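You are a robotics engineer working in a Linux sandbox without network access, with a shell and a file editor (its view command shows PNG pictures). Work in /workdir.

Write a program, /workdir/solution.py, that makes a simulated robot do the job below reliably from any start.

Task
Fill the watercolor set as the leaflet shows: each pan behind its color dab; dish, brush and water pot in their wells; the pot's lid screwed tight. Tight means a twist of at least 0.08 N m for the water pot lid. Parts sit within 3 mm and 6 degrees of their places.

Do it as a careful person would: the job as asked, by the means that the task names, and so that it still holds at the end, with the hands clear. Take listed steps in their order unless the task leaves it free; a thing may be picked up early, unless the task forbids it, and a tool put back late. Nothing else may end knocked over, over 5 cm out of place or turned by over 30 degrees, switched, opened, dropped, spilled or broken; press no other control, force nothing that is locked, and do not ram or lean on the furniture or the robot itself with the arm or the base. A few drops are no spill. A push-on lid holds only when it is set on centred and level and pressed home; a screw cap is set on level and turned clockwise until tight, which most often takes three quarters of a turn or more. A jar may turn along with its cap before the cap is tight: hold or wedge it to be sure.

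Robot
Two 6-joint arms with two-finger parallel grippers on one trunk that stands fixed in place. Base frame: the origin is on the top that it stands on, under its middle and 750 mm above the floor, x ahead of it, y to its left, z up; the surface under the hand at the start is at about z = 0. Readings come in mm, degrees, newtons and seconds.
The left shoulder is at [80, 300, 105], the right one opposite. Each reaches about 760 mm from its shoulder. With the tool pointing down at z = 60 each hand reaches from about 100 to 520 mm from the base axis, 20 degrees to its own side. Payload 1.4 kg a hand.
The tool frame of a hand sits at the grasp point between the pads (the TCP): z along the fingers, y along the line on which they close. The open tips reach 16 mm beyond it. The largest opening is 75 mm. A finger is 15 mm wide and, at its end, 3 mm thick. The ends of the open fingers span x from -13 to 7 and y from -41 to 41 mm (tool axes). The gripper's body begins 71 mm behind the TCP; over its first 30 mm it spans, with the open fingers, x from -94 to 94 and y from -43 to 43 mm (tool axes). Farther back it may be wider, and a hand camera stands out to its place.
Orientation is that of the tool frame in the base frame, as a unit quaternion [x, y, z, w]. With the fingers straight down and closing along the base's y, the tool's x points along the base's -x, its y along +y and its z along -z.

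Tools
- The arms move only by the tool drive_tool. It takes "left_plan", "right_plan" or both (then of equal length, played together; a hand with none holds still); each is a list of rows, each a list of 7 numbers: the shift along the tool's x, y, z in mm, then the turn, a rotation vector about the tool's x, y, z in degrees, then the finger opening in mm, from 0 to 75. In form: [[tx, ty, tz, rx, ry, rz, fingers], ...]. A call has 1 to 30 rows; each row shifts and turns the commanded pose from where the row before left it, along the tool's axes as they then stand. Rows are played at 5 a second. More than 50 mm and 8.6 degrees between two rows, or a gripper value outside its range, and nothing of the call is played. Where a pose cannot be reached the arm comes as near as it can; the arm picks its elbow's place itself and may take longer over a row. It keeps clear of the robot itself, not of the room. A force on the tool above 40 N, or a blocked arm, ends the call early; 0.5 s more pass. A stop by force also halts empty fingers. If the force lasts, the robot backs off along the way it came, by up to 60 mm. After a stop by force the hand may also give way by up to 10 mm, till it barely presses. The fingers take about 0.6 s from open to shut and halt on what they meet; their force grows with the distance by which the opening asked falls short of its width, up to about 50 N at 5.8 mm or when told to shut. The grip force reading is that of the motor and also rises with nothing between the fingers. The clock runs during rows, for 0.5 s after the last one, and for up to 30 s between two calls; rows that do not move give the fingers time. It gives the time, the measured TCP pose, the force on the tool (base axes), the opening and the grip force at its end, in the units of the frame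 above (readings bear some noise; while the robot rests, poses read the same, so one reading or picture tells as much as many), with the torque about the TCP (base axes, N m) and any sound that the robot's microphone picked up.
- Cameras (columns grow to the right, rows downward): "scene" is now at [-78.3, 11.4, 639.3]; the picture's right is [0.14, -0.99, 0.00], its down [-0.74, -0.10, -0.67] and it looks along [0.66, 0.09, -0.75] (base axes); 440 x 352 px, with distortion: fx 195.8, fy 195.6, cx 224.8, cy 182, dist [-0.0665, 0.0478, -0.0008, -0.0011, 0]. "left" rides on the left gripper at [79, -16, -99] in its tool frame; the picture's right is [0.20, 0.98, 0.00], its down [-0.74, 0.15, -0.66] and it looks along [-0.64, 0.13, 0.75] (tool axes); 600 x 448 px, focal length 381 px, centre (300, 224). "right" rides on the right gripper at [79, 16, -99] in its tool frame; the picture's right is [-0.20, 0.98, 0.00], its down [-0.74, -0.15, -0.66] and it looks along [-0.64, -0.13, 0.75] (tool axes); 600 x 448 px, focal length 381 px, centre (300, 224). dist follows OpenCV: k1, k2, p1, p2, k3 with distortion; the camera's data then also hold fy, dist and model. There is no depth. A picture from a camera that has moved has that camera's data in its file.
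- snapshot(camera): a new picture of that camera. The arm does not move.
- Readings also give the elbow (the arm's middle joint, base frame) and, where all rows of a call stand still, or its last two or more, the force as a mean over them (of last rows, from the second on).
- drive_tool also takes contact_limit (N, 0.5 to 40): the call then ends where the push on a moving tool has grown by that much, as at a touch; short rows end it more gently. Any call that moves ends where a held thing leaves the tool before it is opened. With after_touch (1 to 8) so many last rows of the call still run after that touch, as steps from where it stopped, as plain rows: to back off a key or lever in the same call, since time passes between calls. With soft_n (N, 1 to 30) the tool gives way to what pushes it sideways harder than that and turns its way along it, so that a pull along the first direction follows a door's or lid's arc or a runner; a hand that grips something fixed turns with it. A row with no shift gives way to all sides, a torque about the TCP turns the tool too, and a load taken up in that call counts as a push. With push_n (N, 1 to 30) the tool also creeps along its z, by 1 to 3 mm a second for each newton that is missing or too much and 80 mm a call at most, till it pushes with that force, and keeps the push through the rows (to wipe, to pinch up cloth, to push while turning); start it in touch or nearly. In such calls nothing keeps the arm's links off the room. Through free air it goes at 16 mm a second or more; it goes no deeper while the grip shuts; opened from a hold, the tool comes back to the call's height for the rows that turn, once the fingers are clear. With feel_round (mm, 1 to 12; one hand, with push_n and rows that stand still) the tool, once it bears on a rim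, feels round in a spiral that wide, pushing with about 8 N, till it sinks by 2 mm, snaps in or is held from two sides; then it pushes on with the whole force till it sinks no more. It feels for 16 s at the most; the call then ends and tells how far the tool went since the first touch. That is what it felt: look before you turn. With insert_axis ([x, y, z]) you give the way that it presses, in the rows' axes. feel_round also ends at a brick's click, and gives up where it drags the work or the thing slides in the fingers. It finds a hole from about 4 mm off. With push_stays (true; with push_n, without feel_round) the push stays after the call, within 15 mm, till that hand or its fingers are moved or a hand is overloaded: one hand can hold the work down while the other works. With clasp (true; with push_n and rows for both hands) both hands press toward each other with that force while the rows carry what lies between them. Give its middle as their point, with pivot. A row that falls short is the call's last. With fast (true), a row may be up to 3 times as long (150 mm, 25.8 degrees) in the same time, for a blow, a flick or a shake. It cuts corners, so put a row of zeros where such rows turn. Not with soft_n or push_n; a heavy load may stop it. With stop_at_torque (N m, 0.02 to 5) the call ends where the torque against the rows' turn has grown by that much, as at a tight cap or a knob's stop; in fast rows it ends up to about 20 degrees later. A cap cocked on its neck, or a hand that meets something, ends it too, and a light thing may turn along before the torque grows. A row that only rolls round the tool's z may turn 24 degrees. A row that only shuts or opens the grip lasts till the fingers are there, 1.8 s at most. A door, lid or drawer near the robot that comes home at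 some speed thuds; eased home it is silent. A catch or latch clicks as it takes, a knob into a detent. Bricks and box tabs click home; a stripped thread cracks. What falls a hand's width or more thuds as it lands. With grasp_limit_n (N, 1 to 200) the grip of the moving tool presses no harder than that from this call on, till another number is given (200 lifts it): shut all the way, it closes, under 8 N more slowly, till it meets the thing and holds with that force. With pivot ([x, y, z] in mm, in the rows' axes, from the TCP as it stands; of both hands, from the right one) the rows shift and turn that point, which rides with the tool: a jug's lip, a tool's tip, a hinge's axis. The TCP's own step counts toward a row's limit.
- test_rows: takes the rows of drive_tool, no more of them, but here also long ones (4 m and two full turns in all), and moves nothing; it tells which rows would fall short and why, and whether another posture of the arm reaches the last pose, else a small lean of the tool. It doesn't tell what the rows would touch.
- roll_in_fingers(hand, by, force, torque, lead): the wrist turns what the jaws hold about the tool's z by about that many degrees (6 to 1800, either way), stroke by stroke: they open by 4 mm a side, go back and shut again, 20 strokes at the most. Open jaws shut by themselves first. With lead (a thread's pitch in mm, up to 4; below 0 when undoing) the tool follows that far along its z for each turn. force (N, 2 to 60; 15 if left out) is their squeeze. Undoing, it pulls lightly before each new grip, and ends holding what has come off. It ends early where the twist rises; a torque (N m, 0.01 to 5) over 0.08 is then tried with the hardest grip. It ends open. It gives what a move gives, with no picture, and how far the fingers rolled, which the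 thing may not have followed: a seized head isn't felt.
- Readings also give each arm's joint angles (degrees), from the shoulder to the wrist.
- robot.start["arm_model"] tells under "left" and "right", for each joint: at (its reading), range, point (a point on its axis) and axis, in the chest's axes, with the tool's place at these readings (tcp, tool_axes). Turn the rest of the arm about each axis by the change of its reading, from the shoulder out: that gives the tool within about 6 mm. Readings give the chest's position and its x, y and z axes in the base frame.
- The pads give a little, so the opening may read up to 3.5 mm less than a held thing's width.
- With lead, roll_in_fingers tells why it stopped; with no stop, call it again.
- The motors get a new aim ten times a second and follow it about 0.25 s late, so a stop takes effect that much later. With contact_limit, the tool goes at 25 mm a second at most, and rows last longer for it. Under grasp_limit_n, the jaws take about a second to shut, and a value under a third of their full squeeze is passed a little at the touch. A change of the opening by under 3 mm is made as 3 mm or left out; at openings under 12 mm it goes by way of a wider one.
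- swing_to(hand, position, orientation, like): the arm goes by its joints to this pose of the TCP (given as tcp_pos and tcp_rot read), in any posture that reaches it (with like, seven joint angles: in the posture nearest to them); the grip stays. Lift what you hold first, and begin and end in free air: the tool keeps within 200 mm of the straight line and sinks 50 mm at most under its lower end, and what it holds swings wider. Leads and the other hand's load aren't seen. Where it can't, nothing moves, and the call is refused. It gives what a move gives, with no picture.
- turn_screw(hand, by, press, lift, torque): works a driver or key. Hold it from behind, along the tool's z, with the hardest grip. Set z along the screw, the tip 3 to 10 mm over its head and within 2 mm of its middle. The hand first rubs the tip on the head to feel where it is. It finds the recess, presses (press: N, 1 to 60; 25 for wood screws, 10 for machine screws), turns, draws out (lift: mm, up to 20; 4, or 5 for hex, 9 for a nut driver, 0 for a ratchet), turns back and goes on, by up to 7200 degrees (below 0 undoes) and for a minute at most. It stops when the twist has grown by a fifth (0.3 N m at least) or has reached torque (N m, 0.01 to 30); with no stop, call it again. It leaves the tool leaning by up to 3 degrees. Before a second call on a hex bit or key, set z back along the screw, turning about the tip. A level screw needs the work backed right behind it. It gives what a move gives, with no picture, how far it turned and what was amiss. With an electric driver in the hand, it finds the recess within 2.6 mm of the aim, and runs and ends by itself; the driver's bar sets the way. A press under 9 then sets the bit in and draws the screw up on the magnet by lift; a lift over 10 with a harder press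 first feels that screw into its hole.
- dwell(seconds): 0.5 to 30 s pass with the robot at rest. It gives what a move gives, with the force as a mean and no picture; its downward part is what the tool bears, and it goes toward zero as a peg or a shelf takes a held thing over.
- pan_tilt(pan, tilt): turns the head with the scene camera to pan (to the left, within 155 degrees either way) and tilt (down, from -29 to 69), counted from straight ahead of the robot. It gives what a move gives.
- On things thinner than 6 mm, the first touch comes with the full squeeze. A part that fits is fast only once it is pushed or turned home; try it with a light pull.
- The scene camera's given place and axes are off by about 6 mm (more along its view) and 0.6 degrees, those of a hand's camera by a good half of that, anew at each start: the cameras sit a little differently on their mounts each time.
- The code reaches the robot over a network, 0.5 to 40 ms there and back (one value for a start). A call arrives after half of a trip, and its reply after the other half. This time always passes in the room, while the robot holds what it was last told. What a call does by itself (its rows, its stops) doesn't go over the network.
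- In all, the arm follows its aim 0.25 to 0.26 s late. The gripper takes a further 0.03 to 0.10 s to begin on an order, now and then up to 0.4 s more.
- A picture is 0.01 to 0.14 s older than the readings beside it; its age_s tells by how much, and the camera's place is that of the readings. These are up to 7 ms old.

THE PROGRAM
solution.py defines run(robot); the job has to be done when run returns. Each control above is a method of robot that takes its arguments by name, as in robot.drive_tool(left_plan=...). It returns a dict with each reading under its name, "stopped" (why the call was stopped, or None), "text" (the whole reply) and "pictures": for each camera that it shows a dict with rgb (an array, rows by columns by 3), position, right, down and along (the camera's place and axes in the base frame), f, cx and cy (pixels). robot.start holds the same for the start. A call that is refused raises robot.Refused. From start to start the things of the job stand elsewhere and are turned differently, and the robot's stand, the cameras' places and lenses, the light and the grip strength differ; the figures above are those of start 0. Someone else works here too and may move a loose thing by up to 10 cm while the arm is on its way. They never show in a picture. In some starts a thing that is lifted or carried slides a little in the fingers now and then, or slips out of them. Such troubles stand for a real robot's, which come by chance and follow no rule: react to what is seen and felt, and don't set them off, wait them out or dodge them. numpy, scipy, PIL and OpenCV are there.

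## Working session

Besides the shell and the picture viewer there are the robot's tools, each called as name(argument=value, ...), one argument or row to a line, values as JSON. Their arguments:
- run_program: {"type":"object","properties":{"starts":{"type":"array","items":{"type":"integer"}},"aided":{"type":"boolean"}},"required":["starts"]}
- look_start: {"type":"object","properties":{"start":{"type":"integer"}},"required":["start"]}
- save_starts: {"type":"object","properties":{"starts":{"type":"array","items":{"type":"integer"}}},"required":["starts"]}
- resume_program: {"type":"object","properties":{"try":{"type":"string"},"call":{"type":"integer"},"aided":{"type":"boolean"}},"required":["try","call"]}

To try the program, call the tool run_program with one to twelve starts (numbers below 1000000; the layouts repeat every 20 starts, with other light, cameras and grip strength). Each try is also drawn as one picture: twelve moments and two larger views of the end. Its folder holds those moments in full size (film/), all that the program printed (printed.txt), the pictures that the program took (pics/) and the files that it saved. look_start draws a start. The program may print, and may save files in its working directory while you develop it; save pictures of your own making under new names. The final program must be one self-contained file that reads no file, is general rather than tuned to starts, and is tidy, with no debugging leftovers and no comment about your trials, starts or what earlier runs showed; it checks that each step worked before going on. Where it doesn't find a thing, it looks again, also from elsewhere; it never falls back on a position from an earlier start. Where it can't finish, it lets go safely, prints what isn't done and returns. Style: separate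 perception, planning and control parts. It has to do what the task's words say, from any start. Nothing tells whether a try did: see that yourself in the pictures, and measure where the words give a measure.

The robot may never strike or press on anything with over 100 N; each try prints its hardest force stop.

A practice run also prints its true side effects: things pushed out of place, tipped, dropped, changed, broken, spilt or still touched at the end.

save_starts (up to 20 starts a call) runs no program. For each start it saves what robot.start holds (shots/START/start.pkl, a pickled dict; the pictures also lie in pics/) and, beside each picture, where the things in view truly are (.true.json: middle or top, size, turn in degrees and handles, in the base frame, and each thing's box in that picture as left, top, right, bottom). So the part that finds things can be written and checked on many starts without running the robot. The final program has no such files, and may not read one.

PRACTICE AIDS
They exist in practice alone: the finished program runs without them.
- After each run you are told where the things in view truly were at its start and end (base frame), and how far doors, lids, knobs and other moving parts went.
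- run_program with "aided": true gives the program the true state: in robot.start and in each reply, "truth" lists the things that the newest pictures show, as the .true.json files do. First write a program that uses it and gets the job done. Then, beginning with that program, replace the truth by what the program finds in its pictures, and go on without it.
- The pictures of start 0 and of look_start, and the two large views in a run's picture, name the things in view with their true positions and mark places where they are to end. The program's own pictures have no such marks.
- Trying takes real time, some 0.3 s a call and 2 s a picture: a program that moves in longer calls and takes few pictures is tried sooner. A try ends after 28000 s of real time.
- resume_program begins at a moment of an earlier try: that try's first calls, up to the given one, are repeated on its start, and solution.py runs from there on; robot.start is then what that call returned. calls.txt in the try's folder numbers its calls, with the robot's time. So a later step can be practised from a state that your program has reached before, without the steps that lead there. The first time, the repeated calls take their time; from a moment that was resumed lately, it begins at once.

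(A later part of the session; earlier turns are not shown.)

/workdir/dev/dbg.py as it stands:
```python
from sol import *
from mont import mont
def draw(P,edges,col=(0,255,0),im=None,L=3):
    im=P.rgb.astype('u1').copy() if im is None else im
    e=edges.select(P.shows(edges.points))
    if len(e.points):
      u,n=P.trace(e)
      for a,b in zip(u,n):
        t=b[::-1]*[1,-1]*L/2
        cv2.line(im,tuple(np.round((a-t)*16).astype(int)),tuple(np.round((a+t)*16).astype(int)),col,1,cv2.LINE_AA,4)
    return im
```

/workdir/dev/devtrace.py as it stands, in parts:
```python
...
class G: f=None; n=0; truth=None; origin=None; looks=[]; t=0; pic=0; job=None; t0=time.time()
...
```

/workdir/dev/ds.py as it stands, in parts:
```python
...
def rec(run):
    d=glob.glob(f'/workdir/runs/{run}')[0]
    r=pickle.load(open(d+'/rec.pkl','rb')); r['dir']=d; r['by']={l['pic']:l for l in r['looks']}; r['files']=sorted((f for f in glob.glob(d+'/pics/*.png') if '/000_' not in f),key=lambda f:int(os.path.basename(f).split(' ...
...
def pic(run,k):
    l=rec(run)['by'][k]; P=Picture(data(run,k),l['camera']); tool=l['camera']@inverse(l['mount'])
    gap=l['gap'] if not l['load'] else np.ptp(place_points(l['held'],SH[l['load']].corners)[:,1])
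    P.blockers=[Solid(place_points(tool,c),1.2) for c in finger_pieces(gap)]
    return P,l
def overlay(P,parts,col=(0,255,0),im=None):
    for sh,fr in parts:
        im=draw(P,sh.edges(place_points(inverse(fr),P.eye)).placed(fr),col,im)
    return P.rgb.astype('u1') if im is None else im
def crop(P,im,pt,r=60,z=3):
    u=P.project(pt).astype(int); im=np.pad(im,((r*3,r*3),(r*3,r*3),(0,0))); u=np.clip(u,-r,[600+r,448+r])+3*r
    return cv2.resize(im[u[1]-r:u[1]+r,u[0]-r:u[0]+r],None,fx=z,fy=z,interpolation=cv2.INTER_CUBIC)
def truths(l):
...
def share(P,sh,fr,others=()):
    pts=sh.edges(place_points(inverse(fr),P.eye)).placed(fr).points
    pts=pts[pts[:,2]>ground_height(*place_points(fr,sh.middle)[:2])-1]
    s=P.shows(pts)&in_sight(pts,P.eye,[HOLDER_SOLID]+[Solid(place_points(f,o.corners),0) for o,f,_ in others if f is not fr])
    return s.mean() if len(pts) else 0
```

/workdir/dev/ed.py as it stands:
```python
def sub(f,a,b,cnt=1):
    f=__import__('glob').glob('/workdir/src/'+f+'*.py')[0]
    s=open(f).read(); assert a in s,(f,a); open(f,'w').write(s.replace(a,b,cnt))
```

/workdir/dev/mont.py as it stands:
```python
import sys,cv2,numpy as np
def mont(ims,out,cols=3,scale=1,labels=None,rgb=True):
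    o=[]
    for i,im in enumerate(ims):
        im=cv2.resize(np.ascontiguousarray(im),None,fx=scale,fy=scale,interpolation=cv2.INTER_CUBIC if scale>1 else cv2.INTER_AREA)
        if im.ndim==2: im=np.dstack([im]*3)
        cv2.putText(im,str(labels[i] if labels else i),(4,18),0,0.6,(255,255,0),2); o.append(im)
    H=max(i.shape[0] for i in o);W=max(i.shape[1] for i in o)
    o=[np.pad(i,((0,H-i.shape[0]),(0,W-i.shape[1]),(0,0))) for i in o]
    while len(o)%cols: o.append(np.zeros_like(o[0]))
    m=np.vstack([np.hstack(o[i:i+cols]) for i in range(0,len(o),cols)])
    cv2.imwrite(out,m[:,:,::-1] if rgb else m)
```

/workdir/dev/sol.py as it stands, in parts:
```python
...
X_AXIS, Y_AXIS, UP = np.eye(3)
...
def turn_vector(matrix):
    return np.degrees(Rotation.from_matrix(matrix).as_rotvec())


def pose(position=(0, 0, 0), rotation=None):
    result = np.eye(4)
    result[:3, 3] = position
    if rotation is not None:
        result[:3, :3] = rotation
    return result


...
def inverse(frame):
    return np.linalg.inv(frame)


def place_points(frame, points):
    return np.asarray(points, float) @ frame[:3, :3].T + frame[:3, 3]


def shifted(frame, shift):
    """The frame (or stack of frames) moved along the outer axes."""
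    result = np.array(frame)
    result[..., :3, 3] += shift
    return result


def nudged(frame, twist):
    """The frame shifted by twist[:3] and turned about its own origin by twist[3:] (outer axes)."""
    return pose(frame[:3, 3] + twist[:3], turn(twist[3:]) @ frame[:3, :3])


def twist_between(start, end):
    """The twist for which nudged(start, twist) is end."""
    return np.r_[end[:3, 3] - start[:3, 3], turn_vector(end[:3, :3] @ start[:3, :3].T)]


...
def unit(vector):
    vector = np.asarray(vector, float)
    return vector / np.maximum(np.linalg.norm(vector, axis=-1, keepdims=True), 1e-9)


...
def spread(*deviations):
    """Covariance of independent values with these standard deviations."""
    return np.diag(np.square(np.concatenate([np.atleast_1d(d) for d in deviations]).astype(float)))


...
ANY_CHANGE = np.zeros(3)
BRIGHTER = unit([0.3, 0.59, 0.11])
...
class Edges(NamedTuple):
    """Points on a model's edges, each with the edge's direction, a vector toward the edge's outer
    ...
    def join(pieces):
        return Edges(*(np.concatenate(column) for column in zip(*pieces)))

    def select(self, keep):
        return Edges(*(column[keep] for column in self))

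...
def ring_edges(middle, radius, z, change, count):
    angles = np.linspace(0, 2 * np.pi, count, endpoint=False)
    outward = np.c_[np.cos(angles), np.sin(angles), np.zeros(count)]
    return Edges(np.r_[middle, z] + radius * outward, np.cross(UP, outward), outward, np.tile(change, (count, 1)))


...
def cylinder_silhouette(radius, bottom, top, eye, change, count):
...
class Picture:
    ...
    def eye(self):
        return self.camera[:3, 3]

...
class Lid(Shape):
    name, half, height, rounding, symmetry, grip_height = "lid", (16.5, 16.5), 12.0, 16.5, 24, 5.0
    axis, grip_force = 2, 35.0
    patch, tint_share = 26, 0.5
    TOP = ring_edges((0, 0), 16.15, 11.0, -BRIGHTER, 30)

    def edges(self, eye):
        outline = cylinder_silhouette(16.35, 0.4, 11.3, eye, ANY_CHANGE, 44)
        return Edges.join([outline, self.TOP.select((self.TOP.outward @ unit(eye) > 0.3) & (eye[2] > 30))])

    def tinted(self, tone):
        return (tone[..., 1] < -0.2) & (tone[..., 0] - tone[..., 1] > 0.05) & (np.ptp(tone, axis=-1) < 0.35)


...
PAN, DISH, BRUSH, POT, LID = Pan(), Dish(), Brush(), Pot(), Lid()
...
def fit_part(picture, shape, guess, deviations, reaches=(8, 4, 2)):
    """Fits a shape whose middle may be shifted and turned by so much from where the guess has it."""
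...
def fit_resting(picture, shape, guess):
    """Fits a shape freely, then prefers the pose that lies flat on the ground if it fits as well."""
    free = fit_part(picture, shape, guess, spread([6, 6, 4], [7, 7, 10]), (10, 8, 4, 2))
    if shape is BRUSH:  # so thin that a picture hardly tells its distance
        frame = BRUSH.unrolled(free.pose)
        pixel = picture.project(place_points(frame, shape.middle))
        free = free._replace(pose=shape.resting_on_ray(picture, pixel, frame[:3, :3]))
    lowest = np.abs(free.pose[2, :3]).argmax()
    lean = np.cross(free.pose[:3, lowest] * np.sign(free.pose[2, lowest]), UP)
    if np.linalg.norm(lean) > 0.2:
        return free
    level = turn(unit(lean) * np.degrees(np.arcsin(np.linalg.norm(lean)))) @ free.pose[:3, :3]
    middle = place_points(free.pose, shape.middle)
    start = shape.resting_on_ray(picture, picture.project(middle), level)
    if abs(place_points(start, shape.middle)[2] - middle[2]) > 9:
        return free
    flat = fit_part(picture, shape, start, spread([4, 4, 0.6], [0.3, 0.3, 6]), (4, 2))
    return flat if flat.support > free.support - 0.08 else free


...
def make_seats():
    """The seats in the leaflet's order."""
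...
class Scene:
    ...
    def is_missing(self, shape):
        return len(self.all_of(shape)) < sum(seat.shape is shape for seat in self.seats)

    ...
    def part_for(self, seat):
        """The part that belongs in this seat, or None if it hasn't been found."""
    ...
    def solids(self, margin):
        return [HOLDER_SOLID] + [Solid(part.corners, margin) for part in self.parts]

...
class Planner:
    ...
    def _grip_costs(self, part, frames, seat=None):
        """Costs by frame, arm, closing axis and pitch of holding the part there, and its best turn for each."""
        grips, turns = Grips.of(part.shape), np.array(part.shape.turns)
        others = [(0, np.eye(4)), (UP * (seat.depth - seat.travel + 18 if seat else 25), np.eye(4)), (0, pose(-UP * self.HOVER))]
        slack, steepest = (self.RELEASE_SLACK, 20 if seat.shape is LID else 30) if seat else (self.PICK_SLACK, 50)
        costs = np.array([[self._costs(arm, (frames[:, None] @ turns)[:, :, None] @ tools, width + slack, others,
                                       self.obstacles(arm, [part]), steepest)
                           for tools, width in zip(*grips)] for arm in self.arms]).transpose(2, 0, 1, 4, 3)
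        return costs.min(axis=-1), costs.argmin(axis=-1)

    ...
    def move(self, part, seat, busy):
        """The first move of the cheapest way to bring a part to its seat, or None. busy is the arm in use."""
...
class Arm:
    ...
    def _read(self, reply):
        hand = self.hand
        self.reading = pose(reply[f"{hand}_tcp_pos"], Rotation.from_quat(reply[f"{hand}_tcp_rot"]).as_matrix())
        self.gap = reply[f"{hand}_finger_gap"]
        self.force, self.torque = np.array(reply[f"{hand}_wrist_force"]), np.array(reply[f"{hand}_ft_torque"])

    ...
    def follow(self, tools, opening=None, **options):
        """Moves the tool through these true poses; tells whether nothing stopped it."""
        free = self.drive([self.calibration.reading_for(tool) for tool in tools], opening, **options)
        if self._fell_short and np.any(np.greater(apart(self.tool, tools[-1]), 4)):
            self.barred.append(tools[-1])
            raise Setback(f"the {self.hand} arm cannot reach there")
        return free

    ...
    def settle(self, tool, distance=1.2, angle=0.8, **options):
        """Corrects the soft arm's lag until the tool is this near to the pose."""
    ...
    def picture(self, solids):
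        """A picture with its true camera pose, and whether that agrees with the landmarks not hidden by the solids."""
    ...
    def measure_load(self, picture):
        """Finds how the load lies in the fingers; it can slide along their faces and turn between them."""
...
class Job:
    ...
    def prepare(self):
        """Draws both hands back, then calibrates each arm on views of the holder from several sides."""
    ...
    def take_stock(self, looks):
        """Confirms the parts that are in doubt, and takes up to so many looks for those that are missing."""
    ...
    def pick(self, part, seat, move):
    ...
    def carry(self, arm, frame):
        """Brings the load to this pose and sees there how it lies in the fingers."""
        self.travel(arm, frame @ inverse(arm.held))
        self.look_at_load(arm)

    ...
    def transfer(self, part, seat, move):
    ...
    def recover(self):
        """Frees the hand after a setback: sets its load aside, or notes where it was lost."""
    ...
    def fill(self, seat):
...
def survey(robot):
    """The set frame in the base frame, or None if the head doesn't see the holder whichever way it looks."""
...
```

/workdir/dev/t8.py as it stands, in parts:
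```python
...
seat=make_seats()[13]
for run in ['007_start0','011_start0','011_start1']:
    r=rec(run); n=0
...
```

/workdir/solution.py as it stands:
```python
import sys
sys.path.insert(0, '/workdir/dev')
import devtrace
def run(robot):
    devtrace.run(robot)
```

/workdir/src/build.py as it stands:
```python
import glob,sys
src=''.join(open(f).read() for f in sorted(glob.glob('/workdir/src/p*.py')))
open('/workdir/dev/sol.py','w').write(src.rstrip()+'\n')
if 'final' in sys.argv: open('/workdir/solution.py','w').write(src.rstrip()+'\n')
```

```bash
cd /workdir; for r in 1 2 13; do L=runs/013_start$r/log.txt; n=$(grep -n "PLAN lid" $L | tail -1 | cut -d: -f1); [ $r = 1 ] && n=$(grep -n "PLAN lid" $L | head -1 | cut -d: -f1); echo == $r; sed -n "$n,+21p" $L | cut -c1-170; done
```

```text
== 1
[430   784s] PLAN lid: right w33.0 lid [  52.7 -429.7   18.6] y-2 t0 ERR[-0.3  0.3  0.6] dy0.0 tt0 tilt 10->10 rest None cpu 0.0
[431   789s]    follow 19 err [-0.8 -1.6 -0.7  0.   0.1  0. ] F [ 0.9 -0.2  1.2] gap 58.5
[432   789s] look right pic119 at [  42.5 -433.2   68.4] sup 0.98 n 27 corr [-0.1  0.2 -0.1 -0.1  0.   0.1] cpu 0.6 parts 16
[432   789s]      upd lid [  52.  -430.    19.1] y-3 t0 ERR[-1.   0.   1.1] dy0.0 tt0 r166
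[433   790s]    settle 1 calls err [-1.3 -0.6 -1.1  0.2  0.1  0.2] F [-1.3  0.2  0.8]
[435   793s]    settle 2 calls err [ 0.2 -1.  -0.6  0.2  0.1  0.2] F [ 0.5 -1.5  0.3]
[436   794s]    grip gap 31.7
[438   800s]    follow 19 err [-0.1  0.8  0.6  0.1  0.   0. ] F [-0.7 -0.1  0.1] gap 31.7
[439   800s] look right pic120 at [ 35.1 -97.4  94.1] sup 0.94 n 65 corr [-0.1 -0.1  0.2  0.   0.   0. ] cpu 0.2 parts 15
[439   800s]      held lid [ 37.8 -97.2  81.8] y0 t0 ERR[-1.2 -0.2  0.8] dy0.0 tt0 d [ 0.1  0.1  0.1  0.1  0.1 -0. ] sup 0.87 n 48
[440   801s]    settle 1 calls err [-0.3  0.6 -0.1  0.2  0.4  0.4] F [1.3 0.4 0.4]
[441   805s]    follow 5 err [ 2.   0.7  2.6 -0.1 -0.6 -0. ] F [ 0.  -0.6  7.3] gap 31.7
[442   805s] look right pic121 at [ 37.1 -97.5  75.6] sup 0.95 n 62 corr [-0.2  0.   0.9  0.1 -0.2 -0. ] cpu 0.1 parts 15
[442   805s]      held lid [ 40.  -97.4  63.3] y-0 t5 ERR[-1.   0.6  1.3] dy0.0 tt5 d [ 0.7 -0.  -0.   0.1  5.6 -0.1] sup 0.92 n 48
[444   807s]    follow 3 err [ 0.   0.9 -0.7  0.   0.3  0.2] F [ 0.8  0.8 -0.8] gap 31.7
[445   807s] look right pic122 at [ 34.6 -97.9  92. ] sup 0.94 n 63 corr [ 0.4 -0.5 -0.4 -0.   0.1 -0.1] cpu 0.2 parts 15
[445   807s]      held lid [ 38.4 -97.8  79.9] y0 t0 ERR[-1.6  0.2  0.9] dy0.0 tt0 d [ 0.  -0.  -0.1  0.1 -0.  -0. ] sup 0.90 n 48
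[448   810s]    settle 3 calls err [ 1.1  0.8 -1.2 -0.1 -0.2 -0.1] F [1.  0.8 0.9]
[449   814s]    follow 5 err [ 6.7  1.   5.3  0.4 -2.   0.3] F [ 2.6 -0.3  8. ] gap 31.7
[450   814s] look right pic123 at [ 41.2 -97.9  77.9] sup 0.74 n 59 corr [ 0.3 -0.5  0.7  0.1  0.1 -0.2] cpu 0.2 parts 15
[450   814s]      held lid [ 45.5 -97.6  66.1] y0 t2 ERR[-2.5  0.4  0.1] dy0.0 tt17 d [0. 0. 0. 0. 0. 0.] sup 0.54 n 51
[452   816s]    follow 3 err [ 0.5 -0.   0.9 -0.1 -0.   0.2] F [-1.1  0.  -0.4] gap 31.7
== 2
[559  1156s] PLAN lid: right w33.0 lid [  52.4 -355.4   19. ] y1 t0 ERR[-0.9 -0.4  1. ] dy0.0 tt0 tilt 10->10 rest None cpu 0.0
[560  1159s]    follow 8 err [ 0.5 -0.   0.7  0.  -0.1 -0.3] F [-0.2  0.7  0.2] gap 58.0
[561  1159s] look right pic187 at [  43.9 -352.7   70.2] sup 0.99 n 33 corr [ 0.2  0.5 -0.2 -0.   0.1  0.1] cpu 0.1 parts 16
[561  1159s]      upd lid [  53.1 -355.6   18.1] y1 t0 ERR[-0.2 -0.6  0.1] dy0.0 tt0 r169
[562  1160s]    settle 1 calls err [-0.9 -0.6  1.6 -0.2 -0.4 -0.4] F [-0.5  0.1  0.3]
[564  1163s]    settle 2 calls err [-0.1 -0.1 -0.3 -0.4  0.1 -0.2] F [-1.  -0.1 -0.7]
[565  1164s]    grip gap 32.0
[567  1169s]    follow 15 err [-0.   0.9 -0.5  0.1 -0.  -0.2] F [-0.6 -2.9  0. ] gap 32.0
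[568  1169s] look right pic188 at [  39.2 -100.6   93.4] sup 0.84 n 142 corr [ 1.1 -0.4  0.1 -0.   0.1 -0.2] cpu 1.9 parts 15
[568  1169s]      held lid [ 39.2 -98.2  81.6] y90 t1 ERR[-0.1 -1.2  0.6] dy0.0 tt0 d [ 0.2  0.2 -1.  -0.6 -0.9  0.2] sup 0.72 n 47
[571  1174s]    settle 3 calls err [ 0.9  0.2 -0.5 -0.1 -0.1 -0.1] F [ 0.4  1.  -0.1]
[572  1177s]    follow 5 err [0.4 2.  2.9 0.9 0.2 0.1] F [ 0.  -0.6  0.8] gap 32.0
[573  1177s] look right pic189 at [ 38.7 -98.5  74.6] sup 0.94 n 140 corr [ 0.2 -0.1  0.1  0.1  0.1  0. ] cpu 2.7 parts 15
[573  1177s]      held lid [ 38.6 -96.7  63.4] y90 t5 ERR[ 0.3 -1.7  1.4] dy0.0 tt4 d [ 1.2  0.2 -0.8 -1.1  5.6  0.5] sup 0.77 n 49
[575  1183s]    follow 4 err [ 1.1  0.1  0.9 -0.2  0.2 -0.4] F [0.5 0.2 0.1] gap 32.0
[576  1183s] look right pic190 at [  38.5 -100.1   92.8] sup 0.85 n 164 corr [-0.5  0.5 -0.2 -0.   0.   0.1] cpu 1.9 parts 15
[576  1183s]      held lid [ 38.6 -97.4  81.6] y90 t0 ERR[ 0.3 -1.4  0.6] dy0.0 tt1 d [-0.1 -0.   0.1  0.2 -0.1 -0. ] sup 0.79 n 50
[579  1188s]    settle 3 calls err [-0.3 -0.5 -0.4 -0.   0.3 -0.1] F [ 1.5  0.4 -0.1]
[580  1191s]    follow 5 err [-4.4 -0.4 11.5  0.8  0.9 -0. ] F [-0.2 -1.9 20.1] gap 32.0
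[581  1191s] look right pic191 at [  34.8 -101.4   84.5] sup 0.94 n 179 corr [ 1.2 -0.2  2.   0.4  0.1 -0.1] cpu 2.6 parts 15
[581  1191s]      held lid [ 34.8 -98.4  73.5] y90 t1 ERR[ 0.5 -1.4  0.5] dy0.0 tt0 d [ 0.   0.   0.1  0.1  0.5 -0. ] sup 0.75 n 50
[583  1196s]    follow 3 err [-1.1 -0.3  0.3  0.3  0.5  0.1] F [ 0.5  1.  -0.7] gap 32.0
== 13
[370   674s] PLAN lid: right w33.0 lid [  19.1 -392.7   19. ] y2 t0 ERR[-1.2  0.3  1. ] dy0.0 tt0 tilt 0->0 rest None cpu 0.0
[371   678s]    follow 17 err [-1.3  0.4  1.1 -0.2  0.2 -0.1] F [-0.7 -0.8  0.5] gap 58.3
[372   678s] look right pic111 at [  17.1 -392.3   71.3] sup 1.00 n 34 corr [-0.2 -0.  -0.3  0.   0.  -0. ] cpu 0.1 parts 16
[372   678s]      upd lid [  19.6 -393.    18.6] y2 t0 ERR[-0.7 -0.   0.6] dy0.0 tt0 r174
[374   681s]    settle 2 calls err [-1.2  0.   0.2 -0.2  0.   0.1] F [0.9 0.2 0.1]
[375   682s]    settle 1 calls err [-0.8  0.2  0.3 -0.3  0.   0.2] F [-0.2 -0.4  1.1]
[376   684s]    grip gap 32.0
[378   689s]    follow 17 err [ 0.1  0.7 -0.6 -0.1 -0.1  0. ] F [-0.4 -1.2 -0.2] gap 32.0
[379   689s] look right pic112 at [ 36.9 -97.5  94.1] sup 0.94 n 67 corr [-0.  -0.   0.3  0.  -0.  -0. ] cpu 0.1 parts 15
[379   689s]      held lid [ 38.3 -97.4  81. ] y0 t0 ERR[-1.  -0.4  1. ] dy0.0 tt0 d [-0.1  0.1 -0.3 -0.   0.2  0. ] sup 0.94 n 47
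[380   690s]    settle 1 calls err [ 0.9 -0.2 -0.5 -0.3 -0.3 -0.4] F [-1.  -0.8  0.3]
[381   694s]    follow 5 err [ 1.3  0.4  4.   0.2 -0.8 -0.2] F [ 2.3  0.3 15.2] gap 32.0
[382   694s] look right pic113 at [ 38.2 -98.5  77.9] sup 0.95 n 60 corr [ 0.2 -0.7  1.1  0.1 -0.1 -0. ] cpu 0.1 parts 15
[382   694s]      held lid [ 39.5 -98.3  65.4] y-0 t4 ERR[-0.8 -0.3  1.4] dy0.0 tt3 d [ 0.8 -0.  -0.5  0.2  4.5 -0. ] sup 0.93 n 47
[384   696s]    follow 3 err [-0.5 -0.7 -1.5  0.   0.3  0. ] F [1.1 0.6 0.8] gap 32.0
[385   696s] look right pic114 at [ 35.4 -99.4  91.5] sup 0.94 n 68 corr [-0.  -0.4 -0.5 -0.   0.1 -0. ] cpu 0.1 parts 15
[385   696s]      held lid [ 37.4 -99.2  79. ] y0 t1 ERR[-0.9 -0.2  1. ] dy0.0 tt0 d [ 0.1  0.  -0.   0.   0.1 -0. ] sup 0.89 n 47
[388   700s]    settle 3 calls err [-0.5 -0.3 -0.8 -0.1  0.  -0.4] F [-0.1 -0.3 -0.8]
[389   703s]    follow 5 err [ 1.5  0.3  2.2 -0.3 -0.8 -0.3] F [0.3 0.9 9.2] gap 32.0
[390   703s] look right pic115 at [ 37.1 -97.7  75.3] sup 0.95 n 61 corr [-0.5  0.4  0.8 -0.  -0.1  0.1] cpu 0.1 parts 15
[390   703s]      held lid [ 39.  -97.5  63. ] y-0 t3 ERR[-1.3 -0.5  1. ] dy0.0 tt3 d [ 0.7  0.  -0.2 -0.1  4.2  0. ] sup 0.91 n 48
[390   703s]    release [ 0.6  0.5  1.7 -0.2  3.3 -0.2]
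```

```bash
cd /workdir/dev; python3 - <<'E'
from ds import *
ims=[]
for run,ks in (('013_start5',(101,102,104,105)),):
    for k in ks:
        P,l=pic(run,k); fr=l['camera']@inverse(l['mount'])@l['held']
        im=overlay(P,[(LID,fr)],(255,0,255)); im=overlay(P,[(POT,make_seats()[14].goal)],(0,255,0),im)
        ims.append(crop(P,im,place_points(fr,LID.middle),90,3))
mont(ims,'/workdir/v/a.png',2,1)
E
```

```text
(no output)
```

View /workdir/v/a.png

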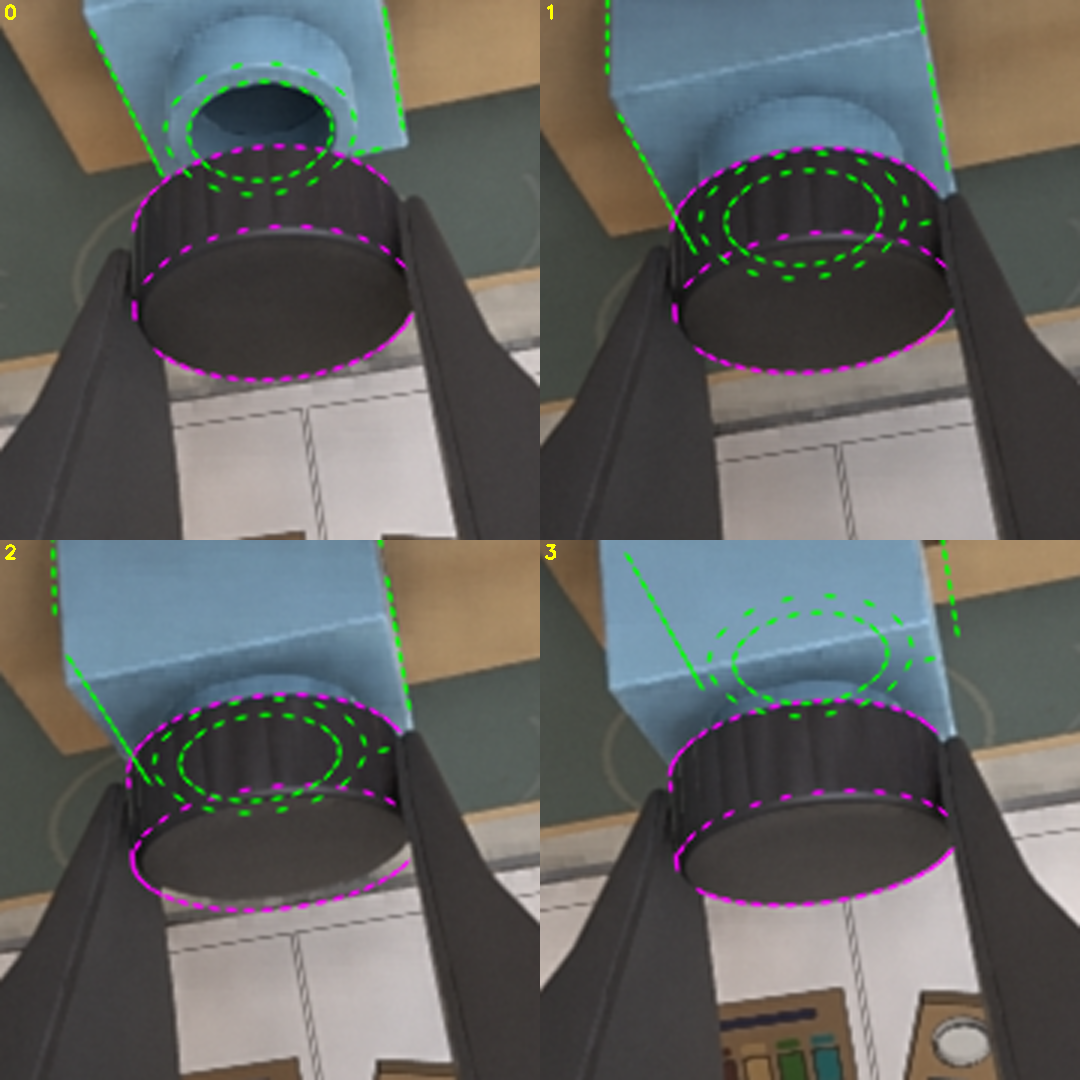

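```bash
cd /workdir/dev; cat > t10.py <<'E'
from ds import *
import sol
V=[]
for run in ['007_start0','011_start0','011_start1','011_start2','013_start1','013_start2','013_start5','013_start13']:
    r=rec(run); n=0
    for l in r['looks']:
        tr=[t for t in truths(l) if t[0] is LID and t[2]<2]
        if not tr: continue
        m=place_points(tr[0][1],LID.middle); held=l['load']=='lid'
        if np.linalg.norm(l['camera'][:3,3]-m)>200 or (not held and abs(m[2]-18)>0.6): continue
        P,_=pic(run,l['pic'])
        if share(P,LID,tr[0][1])<0.7: continue
        n+=1
        if n<8: V.append((P,tr[0][1],held))
print(len(V),sum(v[2] for v in V))
def ev(R,b,t,rt,zt):
    TOP=ring_edges((0,0),rt,zt,-BRIGHTER,30)
    def edges(eye):
        return Edges.join([cylinder_silhouette(R,b,t,eye,ANY_CHANGE,44),TOP.select((TOP.outward@unit(eye)>0.3)&(eye[2]>30))])
    LID.edges=edges; E=[]
    for P,fr,held in V:
        f=fit_part(P,LID,fr,spread([3]*3,[4]*3),(6,3,2)); m=place_points(fr,LID.middle); e=place_points(f.pose,LID.middle)-m
        ray=unit(m-P.eye); side=unit(np.cross(ray,UP)); up=np.cross(side,ray)
        E.append([e@ray,e@side,e@up,turn_vector(f.pose[:3,:3]@fr[:3,:3].T)@side,f.support,held])
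    E=np.array(E)
    print((R,b,t,rt,zt),'board',np.median(E[E[:,5]==0],0)[:5],'held',np.median(E[E[:,5]==1],0)[:5],'sd',E[:,:4].std(0))
for a in [(16.35,.4,11.3,16.15,11),(16.5,.4,11.3,16.3,11),(16.5,.2,11.5,16.3,11.2),(16.6,.4,11.3,16.4,11),(16.55,.5,11.5,16.35,11.2),(16.55,.3,11.3,16.35,11)]: ev(*a)
E
python3 t10.py
```

```text
27 13
(16.35, 0.4, 11.3, 16.15, 11) board [-1.08 -0.03 -0.15 -0.87  0.88] held [-1.23  0.39 -0.25 -0.24  0.83] sd [1.18 0.34 0.26 0.65]
(16.5, 0.4, 11.3, 16.3, 11) board [ 0.21 -0.03 -0.14 -1.01  0.88] held [-0.35  0.39 -0.24 -0.5   0.84] sd [1.28 0.34 0.25 0.64]
(16.5, 0.2, 11.5, 16.3, 11.2) board [ 0.92 -0.02 -0.16 -0.51  0.88] held [ 0.57  0.38 -0.28 -0.13  0.86] sd [1.12 0.35 0.25 0.52]
(16.6, 0.4, 11.3, 16.4, 11) board [ 1.07 -0.04 -0.13 -1.1   0.88] held [ 0.29  0.39 -0.24 -0.44  0.84] sd [1.26 0.35 0.25 0.64]
(16.55, 0.5, 11.5, 16.35, 11.2) board [ 0.97 -0.04 -0.22 -0.92  0.88] held [ 0.36  0.39 -0.34 -0.43  0.85] sd [1.22 0.35 0.25 0.59]
(16.55, 0.3, 11.3, 16.35, 11) board [ 0.8  -0.04 -0.12 -0.92  0.88] held [ 0.22  0.39 -0.22 -0.43  0.85] sd [1.27 0.35 0.25 0.61]
```

```bash
cd /workdir/dev; python3 - <<'E'
from ed import sub
sub('p4','ring_edges((0, 0), 16.15, 11.0, -BRIGHTER, 30)','ring_edges((0, 0), 16.27, 11.15, -BRIGHTER, 30)')
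sub('p4','cylinder_silhouette(16.35, 0.4, 11.3,','cylinder_silhouette(16.47, 0.25, 11.45,')
sub('p4','spread([4, 4, 0.6], [0.3, 0.3, 6])','spread([4, 4, 0.3], [0.3, 0.3, 6])')
sub('p6','20 if seat.shape is LID else 30','0 if seat.shape is LID else 30')
E
cd ..; python3 src/build.py; cat > dev/cfg.py <<'E'
import sol, devtrace
from sol import *
from devtrace import log,G,desc
def tr(name):
    for x in G.truth:
        if x['name']==name: return np.array(x['centre'])-G.origin,x['tilt'],x['yaw']
def main(robot):
    job=Job(robot,inverse(survey(robot))); job.prepare()
    pot,seat=job.scene.seats[-2:]
    job.fill(pot); job.take_stock(20 if job.scene.is_missing(LID) else 0)
    while True:
        part=job.scene.part_for(seat); move=job.planner.move(part,seat,job.busy)
        try:
            if move.rest is None: job.pick(part,seat,move); break
            job.transfer(part,seat,move)
        except Setback as e: job.recover(); job.take_stock(20)
    arm=move.arm; target=move.target
    feel=G.origin[1]>0
    def note(tag):
        arm.measure_load(arm.picture(job.scene.solids(1.5))[0])
        print(tag,'est',twist_between(target,arm.load_pose)[:5],'F',arm.force,'lid',tr('water pot lid'),'pot',tr('square water pot'))
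    for off in ([(2.5,0),(0,2.5),(-2,-2),(0,0),(1,-1),(-3,1)] if feel else [(3,0),(0,2.5),(2,0),(0,-1.7),(-1.3,0),(0,1),(0.6,0),(0,0)]):
        job.carry(arm,shifted(target,(*off,14)))
        arm.settle(shifted(target,(*off,5.5))@inverse(arm.held),0.6); print('---',off); note('above')
        if feel:
            r=robot.drive_tool(**{arm.hand+'_plan':[[0,0,0,0,0,0,0]]*3},push_n=8,feel_round=4); arm._read(r); arm.aim=arm.reading
            print([l[:300] for l in r['text'].split('\n') if not l.startswith(('left','right','t:','chest','head','truth'))],r['t'])
        else: arm.follow([shifted(target,(*off,-1.5))@inverse(arm.held)],step=2)
        note('down ')
        down=arm.tool
        arm.follow([shifted(down,UP*7)],step=2); note('up   ')
        if tr('square water pot')[0][2]>41:
            arm.follow([down],step=2)
            t=[nudged(down,(0,0,0.5*k,0,0,8*k)) for k in range(1,8)]
            arm.follow(t); note('undo ')
            arm.follow([shifted(t[-1],UP*6)],step=2); note('undo2')
            if tr('square water pot')[0][2]>41: print('still on'); break
            arm.follow([shifted(t[-1],UP*12)])
E
```

```text
(no output)
```

run_program(
  starts=[0,13],
  aided=true,
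)

```text
start 0: the program ran to its end; ended at 253 s after 124 calls; force stops 0; side effects: pan lid is still touched; picture: runs/014_start0/film.png
truly, at the start (base frame, mm): large watercolor pan middle [380.0, 440.0, 19.0], turned -68.0 degrees; large watercolor pan middle [300.0, -70.0, 19.0], turned -89.0 degrees; square water pot middle [290.0, -152.0, 33.0], turned 81.0 degrees; large watercolor pan middle [220.0, 310.0, 19.0], turned -99.0 degrees; large watercolor pan middle [380.0, 375.0, 19.0], turned -110.0 degrees; short wash brush middle [409.0, 120.0, 23.0], turned -90.0 degrees; large watercolor pan middle [220.0, -70.0, 19.0], turned -95.0 degrees; large watercolor pan middle [220.0, 375.0, 19.0], turned -94.0 degrees; large watercolor pan middle [363.0, -90.0, 19.0], turned 19.0 degrees; large watercolor pan middle [307.0, 302.0, 19.0], turned -143.0 degrees; small mixing dish middle [210.0, -222.0, 20.0], turned 155.0 degrees; large watercolor pan middle [312.0, 390.0, 19.0], turned -175.0 degrees; large watercolor pan middle [380.0, 310.0, 19.0], turned -76.0 degrees; water pot lid middle [309.0, -283.0, 18.0], turned 88.0 degrees; watercolor board middle [305.0, 120.0, 12.0], turned -90.0 degrees; wooden pan holder middle [285.0, 120.0, 21.0], turned -90.0 degrees
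truly, at the end (base frame, mm): large watercolor pan middle [380.0, 440.0, 19.0], turned -68.0 degrees; large watercolor pan middle [300.0, 440.0, 19.0], turned -77.0 degrees; large watercolor pan middle [300.0, -70.0, 19.0], turned -89.0 degrees; square water pot middle [323.0, 23.0, 40.0], turned 90.0 degrees; large watercolor pan middle [220.0, 310.0, 19.0], turned -99.0 degrees; large watercolor pan middle [380.0, 375.0, 19.0], turned -110.0 degrees; short wash brush middle [409.0, 120.0, 23.0], turned -90.0 degrees; large watercolor pan middle [220.0, -70.0, 19.0], turned -95.0 degrees; large watercolor pan middle [220.0, 375.0, 19.0], turned -94.0 degrees; large watercolor pan middle [220.0, 440.0, 19.0], turned -83.0 degrees; large watercolor pan middle [363.0, -90.0, 19.0], turned 19.0 degrees; large watercolor pan middle [307.0, 302.0, 19.0], turned -143.0 degrees; small mixing dish middle [210.0, -222.0, 20.0], turned 155.0 degrees; large watercolor pan middle [312.0, 390.0, 19.0], turned -175.0 degrees; large watercolor pan middle [380.0, 310.0, 19.0], turned -76.0 degrees; water pot lid middle [323.0, 23.0, 62.0], turned 88.0 degrees
]), 0, 90.0)
--- (0, 2.5)
above est [-0.2  2.8  4.  -0.3  0.3] F [-0.4 -1.4 -1.1] lid (array([ 37., -95.,  66.]), 0, 88.0) pot (array([ 38., -98.,  39.]), 0, 90.0)
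['the right tool went since the first touch: [0.3, -0.5, 0.4]'] 156.5
down  est [1.3 0.8 1.9 0.9 1.2] F [ 1.3  2.5 13.2] lid (array([ 37., -96.,  65.]), 2, 88.0) pot (array([ 38., -98.,  38.]), 0, 90.0)
up    est [ 4.5 -0.5  3.4 -0.1  0.3] F [-1.8 -1.6  0.3] lid (array([ 42., -98.,  66.]), 1, 89.0) pot (array([ 38., -98.,  39.]), 0, 90.0)
--- (-2, -2)
above est [-0.5 -2.5  2.9 -0.2 -0.2] F [-0.5 -0.6  0.7] lid (array([  37., -101.,   65.]), 1, 89.0) pot (array([ 38., -98.,  39.]), 0, 90.0)
['the right tool went since the first touch: [0.9, -0.4, -0.4]'] 180.2
down  est [ 0.4 -2.8  1.8  1.8 -0.8] F [ 0.6 -0.2  8. ] lid (array([  37., -100.,   64.]), 3, 89.0) pot (array([ 38., -98.,  38.]), 0, 90.0)
up    est [ 3.8 -4.5  3.5  0.8 -1.4] F [-0.5 -1.   0.4] lid (array([  41., -102.,   65.]), 2, 89.0) pot (array([ 38., -98.,  39.]), 0, 90.0)
--- (0, 0)
above est [ 1.3 -0.3  3.7 -0.2  0.2] F [-2.4 -2.  -2. ] lid (array([ 39., -98.,  66.]), 0, 89.0) pot (array([ 38., -98.,  39.]), 0, 90.0)
['the right tool went since the first touch: [-1.6, 2.1, -3.5]'] 204.1
down  est [-0.6  1.5 -1.3 -2.4 -0.2] F [-0.2 -3.3  7.3] lid (array([ 37., -97.,  61.]), 2, 89.0) pot (array([ 37., -97.,  39.]), 2, 90.0)
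up    est [-0.3  1.5  0.  -2.8 -0.1] F [-1.7 -3.6 -0.9] lid (array([ 37., -96.,  62.]), 2, 89.0) pot (array([ 37., -97.,  39.]), 2, 90.0)
--- (1, -1)
above est [ 0.5 -0.3  4.  -0.2 -0.1] F [-0.8 -1.  -1.6] lid (array([ 38., -98.,  66.]), 1, 89.0) pot (array([ 38., -98.,  43.]), 1, 90.0)
['the right tool went since the first touch: [0.7, -0.5, 0.1]'] 227.9
down  est [ 0.1  0.  -1.8  0.3  1.1] F [ 0.  -0.8  9.3] lid (array([ 38., -98.,  61.]), 1, 88.0) pot (array([ 38., -98.,  39.]), 1, 90.0)
up    est [ 1.   0.2  0.4 -0.2  1. ] F [-2.9 -3.  -0.4] lid (array([ 39., -98.,  62.]), 1, 88.0) pot (array([ 39., -97.,  40.]), 1, 90.0)
--- (-3, 1)
above est [-0.2  0.2  1.3 -0.5 -0.7] F [-0.4 -2.2 -1.4] lid (array([ 38., -97.,  63.]), 1, 89.0) pot (array([ 38., -97.,  41.]), 1, 90.0)
['the right tool went since the first touch: [0.0, 0.0, -0.1]'] 251.7
down  est [-0.6 -0.  -1.6 -0.4 -0.2] F [-1.2 -5.6  4.7] lid (array([ 38., -97.,  61.]), 1, 88.0) pot (array([ 38., -97.,  39.]), 1, 90.0)
up    est [ 0.   0.3  0.5 -0.7 -0.5] F [-2.1 -3.9 -0.9] lid (array([ 38., -97.,  62.]), 1, 88.0) pot (array([ 38., -97.,  40.]), 1, 90.0)

start 13: the program ran to its end; ended at 236 s after 176 calls; force stops 0; side effects: pan lid is still touched; picture: runs/014_start13/film.png
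truly, at the start (base frame, mm): large watercolor pan middle [380.0, 240.0, 19.0], turned -68.0 degrees; large watercolor pan middle [300.0, 240.0, 19.0], turned -77.0 degrees; large watercolor pan middle [300.0, -270.0, 19.0], turned -89.0 degrees; square water pot middle [256.0, -350.0, 33.0], turned 29.0 degrees; large watercolor pan middle [220.0, 110.0, 19.0], turned -99.0 degrees; large watercolor pan middle [370.0, 187.0, 19.0], turned 23.0 degrees; short wash brush middle [409.0, -80.0, 23.0], turned -90.0 degrees; large watercolor pan middle [233.0, -255.0, 19.0], turned -15.0 degrees; large watercolor pan middle [220.0, 175.0, 19.0], turned -94.0 degrees; large watercolor pan middle [220.0, 240.0, 19.0], turned -83.0 degrees; large watercolor pan middle [380.0, -270.0, 19.0], turned -110.0 degrees; large watercolor pan middle [300.0, 110.0, 19.0], turned -110.0 degrees; small mixing dish middle [220.0, -480.0, 20.0], turned 80.0 degrees; large watercolor pan middle [300.0, 175.0, 19.0], turned -102.0 degrees; large watercolor pan middle [380.0, 110.0, 19.0], turned -76.0 degrees; napkin middle [562.0, 327.0, 18.0], its own corners [[598.0, 361.0, 1.0], [642.0, 278.0, 1.0], [567.0, 400.0, 1.0], [527.0, 420.0, 1.0]], 22% lying open
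truly, at the end (base frame, mm): large watercolor pan middle [380.0, 240.0, 19.0], turned -68.0 degrees; large watercolor pan middle [300.0, 240.0, 19.0], turned -77.0 degrees; large watercolor pan middle [300.0, -270.0, 19.0], turned -89.0 degrees; square water pot middle [323.0, -178.0, 39.0], turned 1.0 degrees; large watercolor pan middle [220.0, 110.0, 19.0], turned -99.0 degrees; large watercolor pan middle [370.0, 187.0, 19.0], turned 23.0 degrees; short wash brush middle [409.0, -80.0, 23.0], turned -90.0 degrees; large watercolor pan middle [233.0, -255.0, 19.0], turned -15.0 degrees; large watercolor pan middle [220.0, 175.0, 19.0], turned -94.0 degrees; large watercolor pan middle [220.0, 240.0, 19.0], turned -83.0 degrees; large watercolor pan middle [380.0, -270.0, 19.0], turned -110.0 degrees; large watercolor pan middle [300.0, 110.0, 19.0], turned -110.0 degrees; small mixing dish middle [220.0, -480.0, 20.0], turned 80.0 degrees; large watercolor pan middle [300.0, 175.0, 19.0], turned -102.0 degrees; large watercolor pan middle [380.0, 110.0, 19.0], turned -76.0 degrees; water pot lid middle [323.0, -176.0, 74.0], turned -147.0 degrees
rray([ 38.3, -98. ,  39. ]), 0, 0.0)
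down  est [-1.4 -0.   1.6  0.2 -5.9] F [ 0.3 -0.1  9.4] lid (array([ 36.3, -98. ,  63. ]), 7, -60.0) pot (array([ 38.3, -98. ,  38. ]), 0, 0.0)
up    est [-1.   0.   6.7  0.2 -5.9] F [-0.4  0.6 -0.5] lid (array([ 36.3, -98. ,  68. ]), 7, -60.0) pot (array([ 38.3, -98. ,  39. ]), 0, 0.0)
--- (0, 1)
above est [0.1 0.9 4.6 0.2 0.1] F [ 0.8 -0.1  0. ] lid (array([ 38.3, -97. ,  66. ]), 1, -60.0) pot (array([ 38.3, -98. ,  39. ]), 0, 0.0)
down  est [-0.7  0.1 -0.5  0.1  0. ] F [2.5 0.1 6.8] lid (array([ 37.3, -98. ,  61. ]), 1, -60.0) pot (array([ 38.3, -98. ,  39. ]), 1, 0.0)
up    est [-0.5 -0.1  4.7  0.1  0. ] F [-0.1  0.  -0.2] lid (array([ 38.3, -98. ,  66. ]), 1, -60.0) pot (array([ 38.3, -98. ,  44. ]), 1, 0.0)
undo  est [ 0.6 -0.4  1.2 -0.2  0.4] F [2.6 0.8 0.1] lid (array([ 39.3, -98. ,  62. ]), 1, -50.0) pot (array([ 39.3, -98. ,  39. ]), 0, 1.0)
undo2 est [-0.9  0.2  6.9 -0.2  0.5] F [ 0.   0.1 -1.3] lid (array([ 37.3, -97. ,  68. ]), 1, -50.0) pot (array([ 39.3, -98. ,  39. ]), 0, 1.0)
--- (0.6, 0)
above est [ 0.7 -0.1  5.3 -0.2  0.2] F [-0.8 -0.4 -0.7] lid (array([ 39.3, -98. ,  67. ]), 1, -105.0) pot (array([ 39.3, -98. ,  39. ]), 0, 1.0)
down  est [-0.2 -0.5 -0.4  0.   0. ] F [ 1.7 -0.1  6.4] lid (array([ 38.3, -98. ,  61. ]), 1, -105.0) pot (array([ 38.3, -98. ,  39. ]), 1, 1.0)
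up    est [-0.2 -0.3  4.1 -0.   0.1] F [-0.8  0.1 -0.6] lid (array([ 38.3, -98. ,  65. ]), 1, -105.0) pot (array([ 38.3, -98. ,  43. ]), 1, 1.0)
undo  est [0.1 0.5 0.9 0.  0.6] F [ 1.2  0.2 -0.3] lid (array([ 38.3, -97. ,  62. ]), 1, -98.0) pot (array([ 38.3, -97. ,  39. ]), 0, 1.0)
undo2 est [-0.5  0.3  7.6 -0.1  0.6] F [-0.2  0.6 -0.8] lid (array([ 38.3, -97. ,  69. ]), 1, -98.0) pot (array([ 38.3, -97. ,  39. ]), 0, 1.0)
--- (0, 0)
above est [-0.4  0.4  4.8  0.1  0. ] F [0.3 0.8 0.1] lid (array([ 38.3, -97. ,  66. ]), 1, -153.0) pot (array([ 38.3, -97. ,  39. ]), 0, 1.0)
down  est [-0.4 -0.1 -0.4 -0.  -0.1] F [0.8 0.1 5.2] lid (array([ 38.3, -98. ,  61. ]), 1, -153.0) pot (array([ 38.3, -98. ,  39. ]), 1, 1.0)
up    est [-0.3 -0.2  5.4 -0.1  0. ] F [-0.3  0.7 -0.5] lid (array([ 38.3, -98. ,  67. ]), 1, -153.0) pot (array([ 38.3, -98. ,  44. ]), 1, 1.0)
undo  est [ 0.6  0.5  1.6  0.6 -0.2] F [0.5 0.2 0.7] lid (array([ 39.3, -97. ,  63. ]), 1, -148.0) pot (array([ 38.3, -98. ,  39. ]), 0, 1.0)
undo2 est [ 1.1  1.7  8.6  0.6 -0.1] F [0.7 0.3 0.2] lid (array([ 39.3, -96. ,  70. ]), 1, -147.0) pot (array([ 38.3, -98. ,  39. ]), 0, 1.0)
```

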